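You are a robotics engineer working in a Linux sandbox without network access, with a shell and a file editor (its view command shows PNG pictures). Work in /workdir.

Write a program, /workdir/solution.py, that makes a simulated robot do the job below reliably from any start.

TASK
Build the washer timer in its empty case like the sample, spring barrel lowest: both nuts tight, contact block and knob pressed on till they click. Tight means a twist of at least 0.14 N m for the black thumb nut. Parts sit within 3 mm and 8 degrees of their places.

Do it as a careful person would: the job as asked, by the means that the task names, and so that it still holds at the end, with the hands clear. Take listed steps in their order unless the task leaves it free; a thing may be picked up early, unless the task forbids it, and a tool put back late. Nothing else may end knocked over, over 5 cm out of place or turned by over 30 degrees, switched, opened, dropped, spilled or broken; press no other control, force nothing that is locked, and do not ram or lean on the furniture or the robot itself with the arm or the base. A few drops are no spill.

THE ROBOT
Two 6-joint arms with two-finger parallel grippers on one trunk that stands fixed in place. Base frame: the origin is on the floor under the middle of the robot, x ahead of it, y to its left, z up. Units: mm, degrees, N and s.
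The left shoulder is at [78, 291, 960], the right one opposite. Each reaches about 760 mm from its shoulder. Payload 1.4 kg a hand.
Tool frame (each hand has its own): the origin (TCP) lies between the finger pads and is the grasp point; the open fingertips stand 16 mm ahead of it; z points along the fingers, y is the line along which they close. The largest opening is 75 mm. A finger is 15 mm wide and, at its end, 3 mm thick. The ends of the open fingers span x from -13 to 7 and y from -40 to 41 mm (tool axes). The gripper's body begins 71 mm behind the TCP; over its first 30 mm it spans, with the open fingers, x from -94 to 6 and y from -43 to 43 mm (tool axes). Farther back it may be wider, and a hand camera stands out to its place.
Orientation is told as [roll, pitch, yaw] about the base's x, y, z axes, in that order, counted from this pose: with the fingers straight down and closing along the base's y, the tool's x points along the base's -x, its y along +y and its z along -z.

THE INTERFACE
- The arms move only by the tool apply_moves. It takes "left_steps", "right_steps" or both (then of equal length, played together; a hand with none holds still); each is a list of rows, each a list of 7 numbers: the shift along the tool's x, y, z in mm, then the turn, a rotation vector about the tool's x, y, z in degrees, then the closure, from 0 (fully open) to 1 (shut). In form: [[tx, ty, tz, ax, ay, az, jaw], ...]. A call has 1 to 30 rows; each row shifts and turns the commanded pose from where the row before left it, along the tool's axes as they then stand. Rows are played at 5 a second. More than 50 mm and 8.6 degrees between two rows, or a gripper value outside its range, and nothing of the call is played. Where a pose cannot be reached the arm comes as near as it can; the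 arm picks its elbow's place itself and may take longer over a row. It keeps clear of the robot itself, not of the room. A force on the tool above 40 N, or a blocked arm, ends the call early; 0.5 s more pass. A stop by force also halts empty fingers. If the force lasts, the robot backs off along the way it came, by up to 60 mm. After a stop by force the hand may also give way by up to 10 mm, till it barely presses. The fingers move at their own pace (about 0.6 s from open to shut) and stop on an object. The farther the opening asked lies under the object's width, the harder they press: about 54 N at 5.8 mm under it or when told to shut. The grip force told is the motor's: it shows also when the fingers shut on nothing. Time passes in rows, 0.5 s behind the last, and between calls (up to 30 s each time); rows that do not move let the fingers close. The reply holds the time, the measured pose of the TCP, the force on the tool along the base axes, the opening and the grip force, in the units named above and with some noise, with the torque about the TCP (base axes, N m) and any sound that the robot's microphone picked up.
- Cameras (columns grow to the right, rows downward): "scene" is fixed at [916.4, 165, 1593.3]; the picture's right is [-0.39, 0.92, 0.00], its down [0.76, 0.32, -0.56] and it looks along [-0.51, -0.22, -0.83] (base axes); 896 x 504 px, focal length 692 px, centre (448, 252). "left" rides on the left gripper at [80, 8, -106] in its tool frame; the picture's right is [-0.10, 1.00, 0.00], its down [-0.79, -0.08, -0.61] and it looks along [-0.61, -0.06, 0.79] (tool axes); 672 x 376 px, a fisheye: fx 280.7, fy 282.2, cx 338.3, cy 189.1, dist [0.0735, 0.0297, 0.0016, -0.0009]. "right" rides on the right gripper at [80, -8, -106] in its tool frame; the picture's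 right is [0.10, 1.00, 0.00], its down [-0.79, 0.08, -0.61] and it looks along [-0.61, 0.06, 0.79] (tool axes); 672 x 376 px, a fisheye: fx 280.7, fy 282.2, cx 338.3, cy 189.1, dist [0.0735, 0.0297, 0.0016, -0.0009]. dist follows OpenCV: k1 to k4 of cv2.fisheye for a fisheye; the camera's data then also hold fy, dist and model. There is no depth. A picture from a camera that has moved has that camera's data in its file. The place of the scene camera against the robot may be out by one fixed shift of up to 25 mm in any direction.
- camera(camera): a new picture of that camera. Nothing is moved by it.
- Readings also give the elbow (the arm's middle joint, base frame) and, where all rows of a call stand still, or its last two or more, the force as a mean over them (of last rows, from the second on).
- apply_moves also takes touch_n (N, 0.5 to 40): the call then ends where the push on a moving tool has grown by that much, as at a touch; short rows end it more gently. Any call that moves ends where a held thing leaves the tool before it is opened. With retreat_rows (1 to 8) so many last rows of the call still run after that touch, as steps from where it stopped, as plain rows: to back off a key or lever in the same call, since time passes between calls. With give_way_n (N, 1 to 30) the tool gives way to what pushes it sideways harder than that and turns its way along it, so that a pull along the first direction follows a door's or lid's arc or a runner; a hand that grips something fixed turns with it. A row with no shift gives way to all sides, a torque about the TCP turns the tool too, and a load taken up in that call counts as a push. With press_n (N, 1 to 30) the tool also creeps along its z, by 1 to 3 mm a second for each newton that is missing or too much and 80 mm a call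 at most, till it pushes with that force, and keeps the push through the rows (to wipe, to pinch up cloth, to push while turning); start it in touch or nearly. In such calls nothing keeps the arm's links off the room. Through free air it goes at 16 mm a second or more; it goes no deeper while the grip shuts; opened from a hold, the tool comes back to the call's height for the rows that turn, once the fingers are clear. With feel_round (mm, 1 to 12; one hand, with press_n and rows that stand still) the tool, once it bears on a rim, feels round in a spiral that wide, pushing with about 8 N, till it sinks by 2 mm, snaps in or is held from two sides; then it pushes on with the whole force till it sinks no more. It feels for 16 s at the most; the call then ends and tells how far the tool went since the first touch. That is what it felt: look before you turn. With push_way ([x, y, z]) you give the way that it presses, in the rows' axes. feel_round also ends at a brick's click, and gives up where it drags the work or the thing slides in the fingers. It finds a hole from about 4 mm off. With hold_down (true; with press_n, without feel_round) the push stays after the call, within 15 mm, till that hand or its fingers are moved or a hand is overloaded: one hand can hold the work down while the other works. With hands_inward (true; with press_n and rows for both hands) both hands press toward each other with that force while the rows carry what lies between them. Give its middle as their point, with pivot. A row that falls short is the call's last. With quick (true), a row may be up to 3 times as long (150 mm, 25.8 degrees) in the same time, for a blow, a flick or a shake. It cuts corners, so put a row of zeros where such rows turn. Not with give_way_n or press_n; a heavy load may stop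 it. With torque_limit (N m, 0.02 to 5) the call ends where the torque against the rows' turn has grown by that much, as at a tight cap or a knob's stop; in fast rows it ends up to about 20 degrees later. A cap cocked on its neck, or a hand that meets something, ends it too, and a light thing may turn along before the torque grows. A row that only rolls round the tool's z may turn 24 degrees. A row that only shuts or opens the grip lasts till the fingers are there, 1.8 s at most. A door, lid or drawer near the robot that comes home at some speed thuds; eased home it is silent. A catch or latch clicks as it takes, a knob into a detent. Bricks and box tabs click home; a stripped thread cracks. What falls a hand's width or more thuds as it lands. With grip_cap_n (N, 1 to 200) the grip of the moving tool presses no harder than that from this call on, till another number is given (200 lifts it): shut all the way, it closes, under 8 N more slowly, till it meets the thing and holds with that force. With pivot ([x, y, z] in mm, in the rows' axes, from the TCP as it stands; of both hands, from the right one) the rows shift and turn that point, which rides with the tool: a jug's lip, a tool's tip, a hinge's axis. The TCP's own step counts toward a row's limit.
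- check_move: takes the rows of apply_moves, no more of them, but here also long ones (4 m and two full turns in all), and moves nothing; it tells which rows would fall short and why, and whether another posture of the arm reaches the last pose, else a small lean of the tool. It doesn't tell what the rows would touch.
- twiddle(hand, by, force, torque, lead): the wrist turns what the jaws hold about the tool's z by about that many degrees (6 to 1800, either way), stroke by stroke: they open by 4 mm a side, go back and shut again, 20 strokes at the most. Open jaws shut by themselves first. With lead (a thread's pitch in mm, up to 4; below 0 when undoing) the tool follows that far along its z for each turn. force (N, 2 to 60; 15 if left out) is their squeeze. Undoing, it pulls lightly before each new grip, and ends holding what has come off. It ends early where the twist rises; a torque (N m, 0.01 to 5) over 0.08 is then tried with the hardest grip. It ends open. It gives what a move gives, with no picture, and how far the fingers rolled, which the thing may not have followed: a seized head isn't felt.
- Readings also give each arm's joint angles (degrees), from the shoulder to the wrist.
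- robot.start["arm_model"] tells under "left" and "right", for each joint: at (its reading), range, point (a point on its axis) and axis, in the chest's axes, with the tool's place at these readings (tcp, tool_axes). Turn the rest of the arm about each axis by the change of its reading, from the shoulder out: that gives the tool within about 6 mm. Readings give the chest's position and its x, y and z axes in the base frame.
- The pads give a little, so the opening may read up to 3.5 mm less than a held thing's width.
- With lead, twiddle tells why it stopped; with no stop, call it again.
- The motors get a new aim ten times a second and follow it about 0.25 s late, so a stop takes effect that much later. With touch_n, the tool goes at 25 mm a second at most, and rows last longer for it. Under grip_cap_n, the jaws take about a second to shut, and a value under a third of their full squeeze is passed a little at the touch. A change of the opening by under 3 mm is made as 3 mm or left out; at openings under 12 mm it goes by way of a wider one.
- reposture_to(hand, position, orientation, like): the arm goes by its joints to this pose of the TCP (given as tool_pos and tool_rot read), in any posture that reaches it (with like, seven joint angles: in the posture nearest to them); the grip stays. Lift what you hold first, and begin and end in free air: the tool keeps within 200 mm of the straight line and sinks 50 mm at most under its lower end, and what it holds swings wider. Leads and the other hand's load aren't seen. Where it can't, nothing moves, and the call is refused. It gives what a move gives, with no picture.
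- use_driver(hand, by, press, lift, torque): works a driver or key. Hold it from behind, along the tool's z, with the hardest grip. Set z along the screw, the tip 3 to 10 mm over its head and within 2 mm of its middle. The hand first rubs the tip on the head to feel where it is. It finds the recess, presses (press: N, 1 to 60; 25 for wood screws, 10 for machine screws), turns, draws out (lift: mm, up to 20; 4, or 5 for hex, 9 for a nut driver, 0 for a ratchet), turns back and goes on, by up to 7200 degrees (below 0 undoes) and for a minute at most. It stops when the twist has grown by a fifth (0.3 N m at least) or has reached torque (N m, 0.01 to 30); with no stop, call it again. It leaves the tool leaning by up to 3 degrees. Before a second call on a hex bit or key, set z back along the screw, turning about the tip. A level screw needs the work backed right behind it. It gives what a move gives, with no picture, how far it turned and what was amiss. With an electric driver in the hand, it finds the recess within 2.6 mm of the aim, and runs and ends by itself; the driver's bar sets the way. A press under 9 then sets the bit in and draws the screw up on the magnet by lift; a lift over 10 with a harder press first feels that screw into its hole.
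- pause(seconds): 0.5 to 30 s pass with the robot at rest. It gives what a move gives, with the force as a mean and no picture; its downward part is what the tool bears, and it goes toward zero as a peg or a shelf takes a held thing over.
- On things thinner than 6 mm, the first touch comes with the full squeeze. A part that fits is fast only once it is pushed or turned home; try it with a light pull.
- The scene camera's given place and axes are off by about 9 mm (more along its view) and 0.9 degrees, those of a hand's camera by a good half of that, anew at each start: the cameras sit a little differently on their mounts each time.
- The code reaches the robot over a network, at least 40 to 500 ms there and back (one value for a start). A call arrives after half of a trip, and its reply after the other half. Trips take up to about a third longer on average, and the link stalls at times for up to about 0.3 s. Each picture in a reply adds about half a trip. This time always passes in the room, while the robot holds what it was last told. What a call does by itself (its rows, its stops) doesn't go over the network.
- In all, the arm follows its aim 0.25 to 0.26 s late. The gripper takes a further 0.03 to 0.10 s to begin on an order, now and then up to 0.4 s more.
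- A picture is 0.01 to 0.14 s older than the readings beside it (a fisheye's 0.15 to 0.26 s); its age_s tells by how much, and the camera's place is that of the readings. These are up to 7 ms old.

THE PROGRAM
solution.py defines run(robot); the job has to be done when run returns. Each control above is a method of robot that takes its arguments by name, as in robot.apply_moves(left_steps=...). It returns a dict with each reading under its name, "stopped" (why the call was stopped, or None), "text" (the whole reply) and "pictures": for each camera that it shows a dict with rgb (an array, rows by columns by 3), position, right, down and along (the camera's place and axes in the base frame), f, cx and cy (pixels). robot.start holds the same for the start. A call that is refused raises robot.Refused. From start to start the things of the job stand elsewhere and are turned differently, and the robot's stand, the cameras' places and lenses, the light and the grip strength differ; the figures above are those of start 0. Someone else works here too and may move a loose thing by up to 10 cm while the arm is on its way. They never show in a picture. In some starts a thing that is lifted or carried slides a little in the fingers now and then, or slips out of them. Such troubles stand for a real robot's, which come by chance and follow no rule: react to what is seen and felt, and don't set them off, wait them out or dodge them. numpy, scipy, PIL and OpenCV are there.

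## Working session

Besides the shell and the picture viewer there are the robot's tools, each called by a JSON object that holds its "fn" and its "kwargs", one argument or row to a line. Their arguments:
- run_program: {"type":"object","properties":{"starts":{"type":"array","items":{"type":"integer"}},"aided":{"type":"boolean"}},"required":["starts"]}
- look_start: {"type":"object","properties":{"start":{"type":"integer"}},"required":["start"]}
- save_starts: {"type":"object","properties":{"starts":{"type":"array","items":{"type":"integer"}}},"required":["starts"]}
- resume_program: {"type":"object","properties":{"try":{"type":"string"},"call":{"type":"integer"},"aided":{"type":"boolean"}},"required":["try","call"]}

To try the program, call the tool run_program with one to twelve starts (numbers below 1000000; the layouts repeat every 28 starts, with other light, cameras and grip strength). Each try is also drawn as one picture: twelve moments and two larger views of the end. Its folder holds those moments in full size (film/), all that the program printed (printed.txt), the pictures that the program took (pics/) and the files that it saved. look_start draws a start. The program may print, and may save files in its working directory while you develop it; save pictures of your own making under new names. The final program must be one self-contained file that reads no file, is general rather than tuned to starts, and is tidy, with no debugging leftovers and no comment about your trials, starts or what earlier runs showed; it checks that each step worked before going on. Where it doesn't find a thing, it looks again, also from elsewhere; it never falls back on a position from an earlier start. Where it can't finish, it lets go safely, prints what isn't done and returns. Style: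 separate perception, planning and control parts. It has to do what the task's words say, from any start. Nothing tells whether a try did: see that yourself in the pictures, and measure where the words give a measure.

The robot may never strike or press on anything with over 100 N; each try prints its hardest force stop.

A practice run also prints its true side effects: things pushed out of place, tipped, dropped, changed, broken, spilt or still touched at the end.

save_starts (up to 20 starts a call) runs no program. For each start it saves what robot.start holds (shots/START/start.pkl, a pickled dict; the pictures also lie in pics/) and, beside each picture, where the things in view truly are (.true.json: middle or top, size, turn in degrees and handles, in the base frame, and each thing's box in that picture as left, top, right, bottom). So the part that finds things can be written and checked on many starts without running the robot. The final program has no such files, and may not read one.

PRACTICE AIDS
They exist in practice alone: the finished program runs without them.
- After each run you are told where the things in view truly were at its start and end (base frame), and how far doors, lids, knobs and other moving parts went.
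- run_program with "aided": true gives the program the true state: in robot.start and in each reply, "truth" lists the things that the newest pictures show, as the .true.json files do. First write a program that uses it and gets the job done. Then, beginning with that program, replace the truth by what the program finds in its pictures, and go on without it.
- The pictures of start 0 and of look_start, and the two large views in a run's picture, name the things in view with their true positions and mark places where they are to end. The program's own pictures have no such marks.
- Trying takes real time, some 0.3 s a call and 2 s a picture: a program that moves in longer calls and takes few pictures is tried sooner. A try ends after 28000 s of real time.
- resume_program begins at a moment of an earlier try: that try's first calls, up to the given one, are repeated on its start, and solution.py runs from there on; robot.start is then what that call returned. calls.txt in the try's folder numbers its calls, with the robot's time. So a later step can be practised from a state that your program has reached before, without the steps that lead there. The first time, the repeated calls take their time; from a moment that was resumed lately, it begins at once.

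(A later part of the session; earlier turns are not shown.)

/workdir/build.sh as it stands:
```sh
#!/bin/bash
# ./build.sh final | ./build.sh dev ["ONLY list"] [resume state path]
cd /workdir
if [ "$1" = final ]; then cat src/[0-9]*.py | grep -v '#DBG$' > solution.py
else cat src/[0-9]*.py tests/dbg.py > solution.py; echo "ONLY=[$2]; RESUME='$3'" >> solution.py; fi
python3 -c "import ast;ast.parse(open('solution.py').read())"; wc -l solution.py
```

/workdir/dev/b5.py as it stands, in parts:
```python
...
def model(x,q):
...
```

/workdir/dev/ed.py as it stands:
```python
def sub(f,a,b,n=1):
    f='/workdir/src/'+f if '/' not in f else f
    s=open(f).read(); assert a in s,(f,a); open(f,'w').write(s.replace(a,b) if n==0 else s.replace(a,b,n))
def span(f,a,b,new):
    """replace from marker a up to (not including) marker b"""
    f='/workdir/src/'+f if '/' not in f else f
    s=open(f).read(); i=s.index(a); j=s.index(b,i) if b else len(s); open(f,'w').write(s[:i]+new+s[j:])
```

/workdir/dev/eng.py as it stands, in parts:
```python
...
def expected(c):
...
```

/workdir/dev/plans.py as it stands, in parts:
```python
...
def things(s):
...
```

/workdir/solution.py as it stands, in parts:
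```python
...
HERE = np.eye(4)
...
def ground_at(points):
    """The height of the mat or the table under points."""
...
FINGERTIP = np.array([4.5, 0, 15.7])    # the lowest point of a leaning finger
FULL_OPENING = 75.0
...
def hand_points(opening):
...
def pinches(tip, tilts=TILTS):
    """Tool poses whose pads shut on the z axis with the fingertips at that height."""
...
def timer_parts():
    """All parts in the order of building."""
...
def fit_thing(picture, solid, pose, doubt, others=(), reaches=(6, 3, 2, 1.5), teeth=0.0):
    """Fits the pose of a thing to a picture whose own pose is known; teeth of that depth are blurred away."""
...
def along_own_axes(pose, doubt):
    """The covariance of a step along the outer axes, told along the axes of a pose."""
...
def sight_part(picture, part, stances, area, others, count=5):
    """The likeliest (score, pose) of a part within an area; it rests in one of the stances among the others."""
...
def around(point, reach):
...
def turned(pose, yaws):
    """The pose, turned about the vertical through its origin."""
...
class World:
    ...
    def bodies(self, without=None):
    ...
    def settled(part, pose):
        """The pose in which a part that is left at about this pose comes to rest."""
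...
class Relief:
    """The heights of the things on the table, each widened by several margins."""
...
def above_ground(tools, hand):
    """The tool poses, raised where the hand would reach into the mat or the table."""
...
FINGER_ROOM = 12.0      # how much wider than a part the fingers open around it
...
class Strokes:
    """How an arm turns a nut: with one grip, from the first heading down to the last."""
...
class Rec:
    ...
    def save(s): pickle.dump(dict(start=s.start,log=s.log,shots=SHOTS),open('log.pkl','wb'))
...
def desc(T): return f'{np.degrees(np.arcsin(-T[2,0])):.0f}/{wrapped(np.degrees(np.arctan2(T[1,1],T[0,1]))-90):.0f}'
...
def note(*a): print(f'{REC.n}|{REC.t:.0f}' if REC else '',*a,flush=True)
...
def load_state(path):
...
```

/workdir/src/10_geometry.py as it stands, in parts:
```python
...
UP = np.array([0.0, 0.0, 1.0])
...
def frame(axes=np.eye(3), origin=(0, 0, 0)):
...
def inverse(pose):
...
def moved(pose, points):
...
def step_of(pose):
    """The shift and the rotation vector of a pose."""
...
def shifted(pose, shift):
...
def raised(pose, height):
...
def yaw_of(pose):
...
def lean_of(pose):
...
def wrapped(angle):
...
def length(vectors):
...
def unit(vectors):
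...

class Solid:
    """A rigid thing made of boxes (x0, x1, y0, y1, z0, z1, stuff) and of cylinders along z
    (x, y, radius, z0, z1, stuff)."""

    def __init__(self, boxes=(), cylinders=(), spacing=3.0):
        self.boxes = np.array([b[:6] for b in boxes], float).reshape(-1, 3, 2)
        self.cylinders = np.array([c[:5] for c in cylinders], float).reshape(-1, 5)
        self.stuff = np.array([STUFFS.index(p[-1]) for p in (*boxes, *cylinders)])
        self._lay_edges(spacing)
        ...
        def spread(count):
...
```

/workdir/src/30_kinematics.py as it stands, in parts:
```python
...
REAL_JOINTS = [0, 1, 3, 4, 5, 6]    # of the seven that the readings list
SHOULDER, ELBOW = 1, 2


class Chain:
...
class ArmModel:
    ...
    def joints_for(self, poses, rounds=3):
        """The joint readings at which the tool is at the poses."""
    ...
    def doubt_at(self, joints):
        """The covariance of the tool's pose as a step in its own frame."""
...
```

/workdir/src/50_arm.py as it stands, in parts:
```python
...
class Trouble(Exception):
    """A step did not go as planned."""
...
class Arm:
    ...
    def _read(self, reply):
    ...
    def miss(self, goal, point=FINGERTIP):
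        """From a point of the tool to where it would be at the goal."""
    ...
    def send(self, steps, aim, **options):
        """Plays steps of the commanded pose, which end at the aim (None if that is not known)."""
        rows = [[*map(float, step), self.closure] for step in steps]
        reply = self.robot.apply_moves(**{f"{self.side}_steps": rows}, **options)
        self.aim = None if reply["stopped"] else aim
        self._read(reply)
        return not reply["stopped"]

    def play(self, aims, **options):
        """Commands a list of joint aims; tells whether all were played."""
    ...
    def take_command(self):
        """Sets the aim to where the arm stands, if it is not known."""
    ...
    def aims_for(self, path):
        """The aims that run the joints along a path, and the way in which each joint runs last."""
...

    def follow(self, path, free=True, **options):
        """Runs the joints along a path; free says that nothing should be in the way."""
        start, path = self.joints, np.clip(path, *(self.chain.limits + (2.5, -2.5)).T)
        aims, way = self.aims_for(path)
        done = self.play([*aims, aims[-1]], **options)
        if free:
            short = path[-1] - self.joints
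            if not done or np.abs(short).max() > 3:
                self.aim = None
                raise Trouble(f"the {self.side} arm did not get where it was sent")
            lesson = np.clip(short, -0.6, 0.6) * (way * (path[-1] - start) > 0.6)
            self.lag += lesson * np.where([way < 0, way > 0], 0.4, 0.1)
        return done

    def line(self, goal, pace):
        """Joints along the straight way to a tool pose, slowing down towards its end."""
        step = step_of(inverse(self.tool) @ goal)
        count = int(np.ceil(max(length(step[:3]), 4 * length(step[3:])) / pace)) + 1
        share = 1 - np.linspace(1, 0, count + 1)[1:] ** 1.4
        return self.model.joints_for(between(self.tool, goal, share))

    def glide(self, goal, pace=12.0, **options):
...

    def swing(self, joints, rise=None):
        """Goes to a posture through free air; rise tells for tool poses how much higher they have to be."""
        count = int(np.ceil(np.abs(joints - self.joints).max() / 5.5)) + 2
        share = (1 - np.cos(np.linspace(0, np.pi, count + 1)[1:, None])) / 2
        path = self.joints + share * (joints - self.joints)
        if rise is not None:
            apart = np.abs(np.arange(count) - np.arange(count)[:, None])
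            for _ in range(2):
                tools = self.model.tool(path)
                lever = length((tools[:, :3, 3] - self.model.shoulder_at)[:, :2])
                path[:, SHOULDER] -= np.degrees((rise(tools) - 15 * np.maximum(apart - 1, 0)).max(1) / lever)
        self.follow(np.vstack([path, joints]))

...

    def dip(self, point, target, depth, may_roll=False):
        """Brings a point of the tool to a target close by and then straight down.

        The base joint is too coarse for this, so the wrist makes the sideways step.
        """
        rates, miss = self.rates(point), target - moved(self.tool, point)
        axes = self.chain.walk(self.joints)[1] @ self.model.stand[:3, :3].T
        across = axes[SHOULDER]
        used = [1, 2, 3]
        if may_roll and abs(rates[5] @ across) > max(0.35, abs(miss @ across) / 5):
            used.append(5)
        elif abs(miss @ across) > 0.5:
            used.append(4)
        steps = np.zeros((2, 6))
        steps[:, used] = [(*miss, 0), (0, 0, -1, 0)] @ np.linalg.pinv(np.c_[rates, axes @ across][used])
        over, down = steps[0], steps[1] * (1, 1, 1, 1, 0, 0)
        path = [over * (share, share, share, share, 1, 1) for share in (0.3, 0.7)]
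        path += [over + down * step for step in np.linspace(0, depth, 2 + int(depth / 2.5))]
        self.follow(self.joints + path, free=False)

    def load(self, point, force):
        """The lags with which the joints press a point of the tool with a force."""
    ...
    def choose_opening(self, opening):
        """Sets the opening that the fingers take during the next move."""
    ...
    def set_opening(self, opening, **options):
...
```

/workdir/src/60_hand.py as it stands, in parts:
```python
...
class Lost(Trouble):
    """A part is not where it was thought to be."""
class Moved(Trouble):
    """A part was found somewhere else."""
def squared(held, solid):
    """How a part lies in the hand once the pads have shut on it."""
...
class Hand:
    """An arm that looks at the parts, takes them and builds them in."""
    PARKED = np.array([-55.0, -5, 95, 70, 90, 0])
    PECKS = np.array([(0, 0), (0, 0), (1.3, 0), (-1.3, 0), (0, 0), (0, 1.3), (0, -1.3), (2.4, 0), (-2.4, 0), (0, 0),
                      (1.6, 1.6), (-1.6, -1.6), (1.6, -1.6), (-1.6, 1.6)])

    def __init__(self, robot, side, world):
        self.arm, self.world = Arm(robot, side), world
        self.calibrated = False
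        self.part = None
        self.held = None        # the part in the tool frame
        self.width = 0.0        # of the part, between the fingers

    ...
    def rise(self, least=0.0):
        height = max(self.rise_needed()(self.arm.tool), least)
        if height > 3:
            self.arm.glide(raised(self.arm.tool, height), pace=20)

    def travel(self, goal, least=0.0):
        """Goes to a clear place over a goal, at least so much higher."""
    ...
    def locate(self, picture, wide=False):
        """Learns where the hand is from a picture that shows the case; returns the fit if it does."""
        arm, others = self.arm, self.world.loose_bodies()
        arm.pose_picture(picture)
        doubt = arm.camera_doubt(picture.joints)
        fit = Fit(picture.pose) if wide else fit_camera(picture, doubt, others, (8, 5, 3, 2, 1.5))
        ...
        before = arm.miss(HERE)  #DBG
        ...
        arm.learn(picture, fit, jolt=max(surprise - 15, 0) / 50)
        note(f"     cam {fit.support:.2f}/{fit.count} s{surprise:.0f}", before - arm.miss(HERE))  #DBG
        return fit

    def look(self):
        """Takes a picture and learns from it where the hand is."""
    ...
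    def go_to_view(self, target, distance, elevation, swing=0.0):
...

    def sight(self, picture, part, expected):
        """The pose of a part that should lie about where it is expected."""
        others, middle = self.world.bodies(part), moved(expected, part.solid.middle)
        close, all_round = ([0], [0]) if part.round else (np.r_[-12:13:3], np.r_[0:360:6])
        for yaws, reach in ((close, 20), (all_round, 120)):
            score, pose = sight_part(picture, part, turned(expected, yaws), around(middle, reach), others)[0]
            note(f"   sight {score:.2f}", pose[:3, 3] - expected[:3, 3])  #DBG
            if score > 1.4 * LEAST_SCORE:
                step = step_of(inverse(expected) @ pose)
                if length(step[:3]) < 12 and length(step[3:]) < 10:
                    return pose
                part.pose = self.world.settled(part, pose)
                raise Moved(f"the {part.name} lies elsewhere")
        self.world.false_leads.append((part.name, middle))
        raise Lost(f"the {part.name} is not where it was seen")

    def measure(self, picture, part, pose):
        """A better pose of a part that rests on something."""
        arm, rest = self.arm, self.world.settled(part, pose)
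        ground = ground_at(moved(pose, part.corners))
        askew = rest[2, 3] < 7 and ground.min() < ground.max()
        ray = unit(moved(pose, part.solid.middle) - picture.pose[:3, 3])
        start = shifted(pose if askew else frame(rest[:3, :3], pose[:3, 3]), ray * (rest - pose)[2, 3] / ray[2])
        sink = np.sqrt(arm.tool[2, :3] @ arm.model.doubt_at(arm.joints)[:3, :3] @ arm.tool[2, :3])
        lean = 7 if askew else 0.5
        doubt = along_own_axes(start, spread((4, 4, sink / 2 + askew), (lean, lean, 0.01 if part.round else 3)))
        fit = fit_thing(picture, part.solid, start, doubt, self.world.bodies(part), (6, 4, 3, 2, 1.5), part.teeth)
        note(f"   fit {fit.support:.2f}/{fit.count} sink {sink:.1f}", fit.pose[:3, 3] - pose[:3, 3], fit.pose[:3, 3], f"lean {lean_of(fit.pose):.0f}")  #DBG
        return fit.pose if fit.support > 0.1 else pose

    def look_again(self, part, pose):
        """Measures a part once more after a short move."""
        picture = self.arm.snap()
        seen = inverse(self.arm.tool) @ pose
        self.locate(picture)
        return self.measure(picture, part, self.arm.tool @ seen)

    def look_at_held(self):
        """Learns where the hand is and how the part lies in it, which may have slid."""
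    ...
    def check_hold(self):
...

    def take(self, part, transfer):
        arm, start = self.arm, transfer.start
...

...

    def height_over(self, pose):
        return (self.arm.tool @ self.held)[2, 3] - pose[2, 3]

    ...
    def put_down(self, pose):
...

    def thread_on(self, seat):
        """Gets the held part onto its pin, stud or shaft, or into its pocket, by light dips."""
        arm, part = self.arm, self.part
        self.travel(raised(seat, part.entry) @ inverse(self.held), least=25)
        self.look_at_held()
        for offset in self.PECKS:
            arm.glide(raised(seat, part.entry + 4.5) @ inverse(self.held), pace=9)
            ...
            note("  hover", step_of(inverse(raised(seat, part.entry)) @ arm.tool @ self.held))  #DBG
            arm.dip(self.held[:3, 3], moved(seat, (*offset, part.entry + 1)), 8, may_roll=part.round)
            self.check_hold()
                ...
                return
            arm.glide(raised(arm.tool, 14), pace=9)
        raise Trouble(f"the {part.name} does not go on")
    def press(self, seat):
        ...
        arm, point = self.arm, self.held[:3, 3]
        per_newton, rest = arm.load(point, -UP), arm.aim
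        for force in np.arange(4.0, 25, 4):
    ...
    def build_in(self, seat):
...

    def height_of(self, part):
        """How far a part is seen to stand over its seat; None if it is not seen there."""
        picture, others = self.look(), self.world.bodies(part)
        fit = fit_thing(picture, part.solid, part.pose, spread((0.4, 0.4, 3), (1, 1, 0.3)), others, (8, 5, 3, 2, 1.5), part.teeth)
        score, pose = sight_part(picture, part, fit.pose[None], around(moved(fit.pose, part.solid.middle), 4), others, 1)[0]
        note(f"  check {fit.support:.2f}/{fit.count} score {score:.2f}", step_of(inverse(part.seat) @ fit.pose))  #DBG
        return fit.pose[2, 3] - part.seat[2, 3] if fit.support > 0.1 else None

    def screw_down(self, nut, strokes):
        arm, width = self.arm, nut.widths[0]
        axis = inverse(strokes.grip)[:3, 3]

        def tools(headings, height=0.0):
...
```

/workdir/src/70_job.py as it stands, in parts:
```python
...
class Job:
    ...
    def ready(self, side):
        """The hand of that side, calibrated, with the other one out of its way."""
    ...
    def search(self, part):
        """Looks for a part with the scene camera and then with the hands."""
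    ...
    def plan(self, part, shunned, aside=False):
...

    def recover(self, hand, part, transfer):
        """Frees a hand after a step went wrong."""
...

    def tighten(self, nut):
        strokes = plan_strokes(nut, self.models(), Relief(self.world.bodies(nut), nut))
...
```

```bash
cd /workdir; python3 - <<'E'
exec(open('/workdir/dev/ed.py').read())
f='50_arm.py'
sub(f,'''        self.aim = None if reply["stopped"] else aim
        self._read(reply)
        return not reply["stopped"]''','''        self.aim = None if reply["stopped"] or "out of reach" in reply["text"] else aim
        self._read(reply)
        return self.aim is not None''')
span(f,'    def follow(self','    def line(self','''    def follow(self, path, free=True, **options):
        """Runs the joints along a path; free says that nothing should be in the way."""
        path = np.clip(path, *(self.chain.limits + (2.5, -2.5)).T)
        for _ in range(3):
            start, (aims, way) = self.joints, self.aims_for(path)
            done = self.play([*aims, aims[-1]], **options)
            short = path[-1] - self.joints
            if not free:
                return done
            if done and np.abs(short).max() < 2.5:
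                lesson = np.clip(short, -0.6, 0.6) * (way * (path[-1] - start) > 0.6)
                self.lag += lesson * np.where([way < 0, way > 0], 0.4, 0.1)
                return True
            note("  short", short)  #DBG
            self.aim = None
            if self.reply["stopped"]:
                break
            path = path[length(path - self.joints).argmin():]
        raise Trouble(f"the {self.side} arm did not get where it was sent")

''')
sub(f,'''    def swing(self''','''    def lift(self, height):
        """Goes straight up with the three joints that cannot sway the hand sideways."""
        path = self.line(raised(self.tool, height), pace=15)
        self.follow(np.where(PITCHING, path, self.joints))

    def swing(self''')
sub(f,'''        over, down = steps[0], steps[1] * (1, 1, 1, 1, 0, 0)''','''        over, down = steps[0], self.downward()''')
sub(f,'''        steps = np.zeros((2, 6))
        steps[:, used] = [(*miss, 0), (0, 0, -1, 0)] @ np.linalg.pinv(np.c_[rates, axes @ across][used])
        over, down = steps[0], self.downward()
''','''        over, down = np.zeros(6), self.downward()
        over[used] = (*miss, 0) @ np.linalg.pinv(np.c_[rates, axes @ across][used])
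''')
sub(f,'''    def dip(self''','''    def downward(self):
        """The steps of the joints that lower the tool by a millimetre."""
        here, lower = self.model.joints_for(raised(self.tool, np.array([[0], [-1]])))
        return (lower - here) * PITCHING

    def deepen(self, depth):
        """Goes on downwards from the last aim."""
        self.take_command()
        self.play(self.aim + np.outer([depth / 2, depth, depth], self.downward()))

    def dip(self''')
sub('30_kinematics.py','SHOULDER, ELBOW = 1, 2\n','SHOULDER, ELBOW = 1, 2\nPITCHING = np.array([False, True, True, True, False, False])     # the joints with level, parallel axes\n')

f='60_hand.py'
sub(f,'''    PECKS = np.array([(0, 0), (0, 0), (1.3, 0), (-1.3, 0), (0, 0), (0, 1.3), (0, -1.3), (2.4, 0), (-2.4, 0), (0, 0),
                      (1.6, 1.6), (-1.6, -1.6), (1.6, -1.6), (-1.6, 1.6)])''',
'''    PECKS = ((0, 0), (0, 0), (-1.5, 0), (1.5, 0), (0, 0), (-3, 0), (3, 0), (0, 1.4), (0, -1.4), (0, 0),
             (1.6, 1.6), (-1.6, -1.6), (1.6, -1.6), (-1.6, 1.6))      # along and across the camera's view''')
sub(f,'''            self.arm.glide(raised(self.arm.tool, height), pace=20)''','''            self.arm.lift(height)''')
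sub(f,'''        note(f"     cam {fit.support:.2f}/{fit.count} s{surprise:.0f}", before - arm.miss(HERE))  #DBG''','''        note(f"     cam {fit.support:.2f}/{fit.count} s{surprise:.0f}", before - arm.miss(HERE))  #DBG''')
span(f,'    def sight(self','    def look_again','''    def sight(self, picture, part, expected):
        """The pose of a part that should lie about where it is expected."""
        others, middle = self.world.bodies(part), moved(expected, part.solid.middle)
        close, all_round = ([0], [0]) if part.round else (np.r_[-12:13:3], np.r_[0:360:6])
        for yaws, reach in ((close, 20), (all_round, 120)):
            score, pose = sight_part(picture, part, turned(expected, yaws), around(middle, reach), others)[0]
            note(f"   sight {score:.2f}", pose[:3, 3] - expected[:3, 3])  #DBG
            fit = self.measure(picture, part, pose)
            if score * fit.support > 0.15:
                part.pose = fit.pose
                step = step_of(inverse(expected) @ fit.pose)
                if length(step[:3]) < 12 and length(step[3:]) < 12:
                    return fit.pose
                part.pose = self.world.settled(part, fit.pose)
                raise Moved(f"the {part.name} lies elsewhere")
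        self.world.false_leads.append((part.name, middle))
        raise Lost(f"the {part.name} is not where it was seen")

    def measure(self, picture, part, pose):
        """Fits a part that rests on something at about that pose."""
        arm, rest = self.arm, self.world.settled(part, pose)
        ground = ground_at(moved(pose, part.corners))
        askew = rest[2, 3] < 7 and ground.min() < ground.max()
        ray = unit(moved(pose, part.solid.middle) - picture.pose[:3, 3])
        start = shifted(pose if askew else frame(rest[:3, :3], pose[:3, 3]), ray * (rest - pose)[2, 3] / ray[2])
        sink = np.sqrt(arm.tool[2, :3] @ arm.model.doubt_at(arm.joints)[:3, :3] @ arm.tool[2, :3])
        lean = 7 if askew else 0.5
        doubt = along_own_axes(start, spread((4, 4, sink / 2 + askew), (lean, lean, 0.01 if part.round else 3)))
        fits = [fit_thing(picture, part.solid, start @ frame(origin=(0, along, 0)), doubt, self.world.bodies(part),
                          (6, 4, 3, 2, 1.5), part.teeth) for along in ((0, -4, 4) if part.kind == "plate" else (0,))]
        fit = max(fits, key=lambda fit: fit.support)
        note(f"   fit {fit.support:.2f}/{fit.count} sink {sink:.1f}", fit.pose[:3, 3] - pose[:3, 3], fit.pose[:3, 3], f"lean {lean_of(fit.pose):.0f}")  #DBG
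        return fit

''')
sub(f,'''        return self.measure(picture, part, self.arm.tool @ seen)
''','''        fit = self.measure(picture, part, self.arm.tool @ seen)
        if fit.support < 0.2:
            raise Moved(f"the {part.name} has shifted")
        return fit.pose
''')
span(f,'    def take(self','    def height_over','''    def widest_opening(self, part, tool, least):
        """How far the fingers can open at a tool pose without coming near other things."""
        openings = np.minimum(least + np.arange(0, 21, 4), FULL_OPENING)
        cramp = Relief(self.world.bodies(part), part).cramp(moved(tool, hand_points(openings)))
        return openings[np.cumprod(cramp[1:] == 0).sum()]

    def reach_round(self, part, pose, grip):
        """Sets the open fingers down on both sides of a part; returns its pose."""
        arm = self.arm
        for _ in range(4):
            top = moved(pose, part.corners)[:, 2].max()
            hover = np.clip(top + 4 - moved(pose @ grip, FINGERTIP)[2], 10, 22)
            arm.glide(raised(pose @ grip, hover), pace=15)
            pose = self.look_again(part, pose)
            arm.dip(FINGERTIP, moved(pose @ grip, FINGERTIP) + 4 * UP, 5 if part.hub else 4)
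            for _ in range(2):
                if arm.miss(pose @ grip)[2] < -1.2:
                    note(f"  deepen {arm.miss(pose @ grip)[2]:.1f}")  #DBG
                    arm.deepen(min(0.5 - arm.miss(pose @ grip)[2], 6))
            pose = self.look_again(part, pose)
            ahead, aside, deep = arm.miss(pose @ grip) @ level_axes(arm.tool)
            note(f"  at grip: ahead {ahead:.1f} aside {aside:.1f} deep {deep:.1f} open {arm.opening:.0f}")  #DBG
            if abs(ahead) < (2.8 if part.round else 4) and abs(aside) < 5 and -3 < deep < 6:
                return pose
            arm.lift(hover + 10)
        raise Trouble(f"the fingers do not get round the {part.name}")

    def take(self, part, transfer):
        arm, start = self.arm, transfer.start
        opening = transfer.width + FINGER_ROOM
        tool = above_ground(start @ transfer.grip, hand_points(opening))
        arm.choose_opening(opening if part.hub else self.widest_opening(part, tool, opening))
        self.travel(tool, least=50)
        pose = self.reach_round(part, self.sight(self.look(), part, start), inverse(start) @ tool)
        self.held = squared(inverse(arm.tool) @ pose, part.solid)
        self.part, self.width = part, transfer.width
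        arm.set_opening(0, grip_cap_n=200)
        note("  shut", arm.opening, arm.reply[arm.side + "_grasp_force"])  #DBG
        self.check_hold()
        self.rise(least=25)

    def let_go(self, pose):
        """Opens the fingers, leaves the part at a pose, and rises."""
        self.arm.set_opening(self.widest_opening(self.part, self.arm.tool, self.width + 9))
        self.part.pose, self.part = pose, None
        self.rise(least=45)

''')
sub(f,'''        for offset in self.PECKS:''','''        for peck in self.PECKS:''')
sub(f,'''            arm.dip(self.held[:3, 3], moved(seat, (*offset, part.entry + 1)), 8, may_roll=part.round)''',
'''            target = seat[:3, 3] + level_axes(arm.tool) @ (*peck, part.entry + 1)
            arm.dip(self.held[:3, 3], target, 8, may_roll=part.round)
            if not arm.clicked and self.height_over(seat) > part.entry - 2.5:
                arm.deepen(3)''')
sub(f,'''            arm.glide(raised(arm.tool, 14), pace=9)''','''            arm.lift(14)''')
sub(f,'''        per_newton, rest = arm.load(point, -UP), arm.aim''','''        arm.take_command()
        per_newton, rest = arm.load(point, -UP), arm.aim''')
span(f,'    def height_of','    def screw_down','''    def height_of(self, part):
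        """How far a part is seen to stand over its seat; None if it is not seen there."""
        picture, others = self.look(), self.world.bodies(part)
        doubt = spread((0.4, 0.4, 1.5), (1.5, 1.5, 0.3))
        fits = [fit_thing(picture, part.solid, raised(part.seat, height), doubt, others, (4, 3, 2, 1.5), part.teeth)
                for height in np.arange(0, part.entry + 1, 2.5)]
        fit = max(fits, key=lambda fit: fit.support * fit.count)
        height = fit.pose[2, 3] - part.seat[2, 3]
        note(f"  check {fit.support:.2f}/{fit.count} height {height:.1f} lean {lean_of(fit.pose):.0f}", *(f"{f.support:.1f}" for f in fits[:8]))  #DBG
        return height if fit.support > 0.25 and fit.count > 15 else None

''')
sub('10_geometry.py','''class Solid:''','''def level_axes(tool):
    """The level way in which a tool's camera looks, the way across it, and up."""
    across = unit(tool[:3, 1] * (1, 1, 0))
    return np.array([np.cross(across, UP), across, UP]).T


class Solid:''')
f='70_job.py'
span(f,'    def recover(self','    def tighten','''    def recover(self, hand, transfer):
        """Frees a hand after a step went wrong."""
        if hand.part is not None:
            try:
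                hand.check_hold()
                hand.put_down(transfer.start)
            except Lost:
                hand.let_go(None)
        hand.rise(least=25)

    def is_seated(self, hand, part, transfer):
        """Looks if a part is at its seat; one that is not there in full gets the pose in which it is seen."""
        height = hand.height_of(part)
        if height is None:
            hand.go_to_view(part.seat[:3, 3], 170, 55)
            height = hand.height_of(part)
        part.pose = None if height is None else raised(part.seat, max(height, 0))
        if height is None or part.fastening == "click" and not hand.arm.clicked:
            return False
        return height < (7 if part.fastening == "thread" else 2.2)

    def bring(self, part):
        """Brings a part to its seat."""
        shunned = []
        for _ in range(12):
            if part.pose is None:
                self.search(part)
            transfer = self.plan(part, shunned)
            if transfer is None:
                raise Trouble(f"no hand can take the {part.name}")
            hand, at_seat = self.ready(transfer.side), False
            note(f"== {part.name} {transfer.side} {transfer.cost:.0f}", transfer.start[:3, 3], desc(transfer.start @ transfer.grip), transfer.end[:3, 3], desc(transfer.end @ transfer.grip))  #DBG
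            try:
                hand.take(part, transfer)
                if transfer.final:
                    hand.bring_over(transfer.end)
                    at_seat = True
                    hand.build_in(transfer.end)
                else:
                    hand.put_down(transfer.end)
            except Trouble as trouble:
                print(trouble)
                at_seat &= isinstance(trouble, Lost) or hand.part is None
                if isinstance(trouble, Lost):
                    part.pose = None
                if not isinstance(trouble, (Lost, Moved)):
                    shunned.append(transfer)
                self.recover(hand, transfer)
            if at_seat and self.is_seated(hand, part, transfer):
                return
        raise Trouble(f"the {part.name} could not be built in")

''')
f='60_hand.py'
sub(f,'''    def thread_on(self, seat):''','''    def bring_over(self, seat):
        self.travel(raised(seat, self.part.entry) @ inverse(self.held), least=25)
        self.look_at_held()

    def thread_on(self, seat):''')
sub(f,'''        self.travel(raised(seat, part.entry) @ inverse(self.held), least=25)
        self.look_at_held()
        for peck''','''        for peck''')
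E
cat > tests/x1.py <<'E'

def run(robot):
    global REC
    REC=Rec(robot)
    try:
        job,REC.n=load_state('/workdir/runs/018_start0/state_297.pkl'); fresh=timer_parts()
        for p,q in zip(job.world.parts,fresh): q.pose,q.done=p.pose,p.done
        job.world.parts=fresh; nut=fresh[8]; nut.pose=nut.seat
        hand=job.hands['right']; arm=hand.arm; arm.aim=None; arm._read(robot.start); arm.choose_opening(32)
        strokes=Strokes('right',pinches(5.5)[-1],20.,-70.); axis=inverse(strokes.grip)[:3,3]
        def tools(h,z=0.): return raised(turned(nut.seat,h)@strokes.grip,z)
        def arc(a,b,z,step=14): return arm.model.joints_for(tools(np.linspace(a,b,int(abs(b-a)/step)+2),z))
        def yaw():
            hand.look(); return [(t['yaw'],t['centre'][2]) for t in REC.log[-1][2]['truth'] if 'nut' in t['name'] and t['centre'][2]>790]
        def stroke(a,b,grip,limit,step=14):
            h=yaw_of(arm.tool); h=wrapped(np.degrees(np.arctan2(arm.tool[1,1],arm.tool[0,1]))-90)
            arm.follow(arc(h,a,18)); y0=yaw()
            arm.dip(axis,nut.seat[:3,3]+6*UP,6,may_roll=True); m0=moved(arm.tool,axis)-nut.seat[:3,3]
            arm.set_opening(0,grip_cap_n=grip); M0=arm.reply['right_wrist_torque']
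            arm.follow(arc(a,b,0,step)[1:],free=False,**({'torque_limit':limit} if limit else {}))
            h=wrapped(np.degrees(np.arctan2(arm.tool[1,1],arm.tool[0,1]))-90)
            r=arm.reply; m1=moved(arm.tool,axis)-nut.seat[:3,3]; lag=None if arm.aim is None else arm.aim-arm.read_joints
            arm.take_command(); arm.set_opening(32); arm.lift(18)
            note(f'S {a}>{b} grip {grip} lim {limit}: yaw {y0} got to {h:.0f}',m0,m1,'M',M0,r['right_wrist_torque'],'lag',lag,r['right_grasp_force'])
        arm.take_command()
        stroke(20,-40,10,0.1); stroke(20,-40,10,0.1); stroke(20,-40,10,0.1)
        for g,l in ((10,0),(20,0),(30,0.14),(30,0.2),(30,0.28),(30,0),(42,0.28),(42,0),(54,0.36),(54,0)): stroke(20,-30,g,l)
        for g in (10,20,30,42,54): stroke(-30,20,g,0)
        for l in (0.08,0.14,0.2): stroke(-70,20,30,l)
        for l in (0.08,0.14,0.2,0.2,0.2): stroke(20,-70,30,l)
        note(yaw())
    except Exception: traceback.print_exc(file=__import__('sys').stdout)
    finally: note('END pics',REC.pics); REC.save()
E
./build.sh dev ""; cat tests/x1.py >> solution.py; sed -n 449,456p runs/018_start0/calls.txt | cut -c1-100
```

```text
2042 solution.py
449 844.9 s apply_moves
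450 846.0 s apply_moves
451 848.8 s apply_moves
452 851.0 s apply_moves
453 852.5 s apply_moves
454 855.0 s apply_moves
455 856.5 s apply_moves
456 859.3 s apply_moves
```

```bash
cd /workdir; ls; wc -l src/*.py tests/*.py; cat tests/x1.py; cat build.sh; cat tests/dbg.py
```

```text
bak
build.sh
dev
pics
runs
shots
solution.py
src
start0
tests
v
   224 src/10_geometry.py
   208 src/15_things.py
   246 src/20_tracking.py
   240 src/25_finding.py
   151 src/30_kinematics.py
   197 src/35_planning.py
   233 src/50_arm.py
   336 src/60_hand.py
   150 src/70_job.py
    76 tests/common.py
    56 tests/dbg.py
    31 tests/rec.py
    67 tests/t1.py
    20 tests/t2.py
    30 tests/t3.py
    24 tests/t4.py
    20 tests/t5.py
    33 tests/x1.py
  2342 total

def run(robot):
    global REC
    REC=Rec(robot)
    try:
        job,REC.n=load_state('/workdir/runs/018_start0/state_297.pkl'); fresh=timer_parts()
        for p,q in zip(job.world.parts,fresh): q.pose,q.done=p.pose,p.done
        job.world.parts=fresh; nut=fresh[8]; nut.pose=nut.seat
        hand=job.hands['right']; arm=hand.arm; arm.aim=None; arm._read(robot.start); arm.choose_opening(32)
        strokes=Strokes('right',pinches(5.5)[-1],20.,-70.); axis=inverse(strokes.grip)[:3,3]
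        def tools(h,z=0.): return raised(turned(nut.seat,h)@strokes.grip,z)
        def arc(a,b,z,step=14): return arm.model.joints_for(tools(np.linspace(a,b,int(abs(b-a)/step)+2),z))
        def yaw():
            hand.look(); return [(t['yaw'],t['centre'][2]) for t in REC.log[-1][2]['truth'] if 'nut' in t['name'] and t['centre'][2]>790]
        def stroke(a,b,grip,limit,step=14):
            h=yaw_of(arm.tool); h=wrapped(np.degrees(np.arctan2(arm.tool[1,1],arm.tool[0,1]))-90)
            arm.follow(arc(h,a,18)); y0=yaw()
            arm.dip(axis,nut.seat[:3,3]+6*UP,6,may_roll=True); m0=moved(arm.tool,axis)-nut.seat[:3,3]
            arm.set_opening(0,grip_cap_n=grip); M0=arm.reply['right_wrist_torque']
            arm.follow(arc(a,b,0,step)[1:],free=False,**({'torque_limit':limit} if limit else {}))
            h=wrapped(np.degrees(np.arctan2(arm.tool[1,1],arm.tool[0,1]))-90)
            r=arm.reply; m1=moved(arm.tool,axis)-nut.seat[:3,3]; lag=None if arm.aim is None else arm.aim-arm.read_joints
            arm.take_command(); arm.set_opening(32); arm.lift(18)
            note(f'S {a}>{b} grip {grip} lim {limit}: yaw {y0} got to {h:.0f}',m0,m1,'M',M0,r['right_wrist_torque'],'lag',lag,r['right_grasp_force'])
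        arm.take_command()
        stroke(20,-40,10,0.1); stroke(20,-40,10,0.1); stroke(20,-40,10,0.1)
        for g,l in ((10,0),(20,0),(30,0.14),(30,0.2),(30,0.28),(30,0),(42,0.28),(42,0),(54,0.36),(54,0)): stroke(20,-30,g,l)
        for g in (10,20,30,42,54): stroke(-30,20,g,0)
        for l in (0.08,0.14,0.2): stroke(-70,20,30,l)
        for l in (0.08,0.14,0.2,0.2,0.2): stroke(20,-70,30,l)
        note(yaw())
    except Exception: traceback.print_exc(file=__import__('sys').stdout)
    finally: note('END pics',REC.pics); REC.save()
#!/bin/bash
# ./build.sh final | ./build.sh dev ["ONLY list"] [resume state path]
cd /workdir
if [ "$1" = final ]; then cat src/[0-9]*.py | grep -v '#DBG$' > solution.py
else cat src/[0-9]*.py tests/dbg.py > solution.py; echo "ONLY=[$2]; RESUME='$3'" >> solution.py; fi
python3 -c "import ast;ast.parse(open('solution.py').read())"; wc -l solution.py


# ---- dev only
import pickle, time, os, traceback
np.set_printoptions(suppress=True,precision=1,linewidth=220,formatter={'float':lambda x:f'{x:.1f}'})
class Rec:
    def __init__(s,robot,start=None):
        s.robot=robot; s.start=start or robot.start; s.Refused=robot.Refused; s.log=[]; s.t=0; s.n=0; s.pics=0
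    def __getattr__(s,name):
        f=getattr(s.robot,name)
        def call(**kw):
            r=f(**kw); s.n+=1; s.pics+=name=='camera'
            s.log.append((name,kw,{k:v for k,v in r.items() if k!='pictures'},{c:{k:(v if k!='rgb' else cv2.imencode('.png',v)[1]) for k,v in p.items()} for c,p in (r.get('pictures') or {}).items()}))
            s.t=r.get('time_s',s.t)
            e=extra(r) if name!='camera' else []
            if e: note('  !!',*e)
            return r
        return call
    def save(s): pickle.dump(dict(start=s.start,log=s.log,shots=SHOTS),open('log.pkl','wb'))
def extra(r):
    return [l for l in r['text'].split('\n') if l and not l.startswith(('left_','right_','time','chest','right joints','left joints','truth','stops so far'))]
def desc(T): return f'{np.degrees(np.arcsin(-T[2,0])):.0f}/{wrapped(np.degrees(np.arctan2(T[1,1],T[0,1]))-90):.0f}'
REC=None; SHOTS={}
def note(*a): print(f'{REC.n}|{REC.t:.0f}' if REC else '',*a,flush=True)
def dump_state(obj,path):
    class P(pickle.Pickler):
        def persistent_id(s,o):
            if o is REC: return ('robot',)
            if isinstance(o,type) and globals().get(o.__name__) is o: return ('cls',o.__name__)
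    with open(path,'wb') as f: P(f).dump(obj)
def load_state(path):
    class U(pickle.Unpickler):
        def persistent_load(s,k): return REC if k[0]=='robot' else globals()[k[1]]
    return U(open(path,'rb')).load()
def checkpoint(job,name):
    dump_state((job,REC.n),f'state_{REC.n}.pkl'); note('checkpoint',name)
_locate=Hand.locate
def _loc(self,picture,wide=False):
    f=_locate(self,picture,wide)
    SHOTS[REC.n]=dict(pose=picture.pose,mount=self.arm.mount,opening=picture.opening,parts=[p.pose for p in self.world.parts],held=self.held if self.part else None,index=self.world.parts.index(self.part) if self.part else None,at=len(REC.log)-1)
    return f
Hand.locate=_loc
_run=run
def run(robot):
    global REC
    REC=Rec(robot)
    try:
        if RESUME:
            job,REC.n=load_state(RESUME); fresh=timer_parts()
            for p,q in zip(job.world.parts,fresh): q.pose,q.done=p.pose,p.done
            job.world.parts=fresh
            global Job
            keep=Job; Job=lambda r: job
        _run(REC)
    except Exception: traceback.print_exc(file=__import__('sys').stdout)
    finally: note('END pics',REC.pics); REC.save()
```

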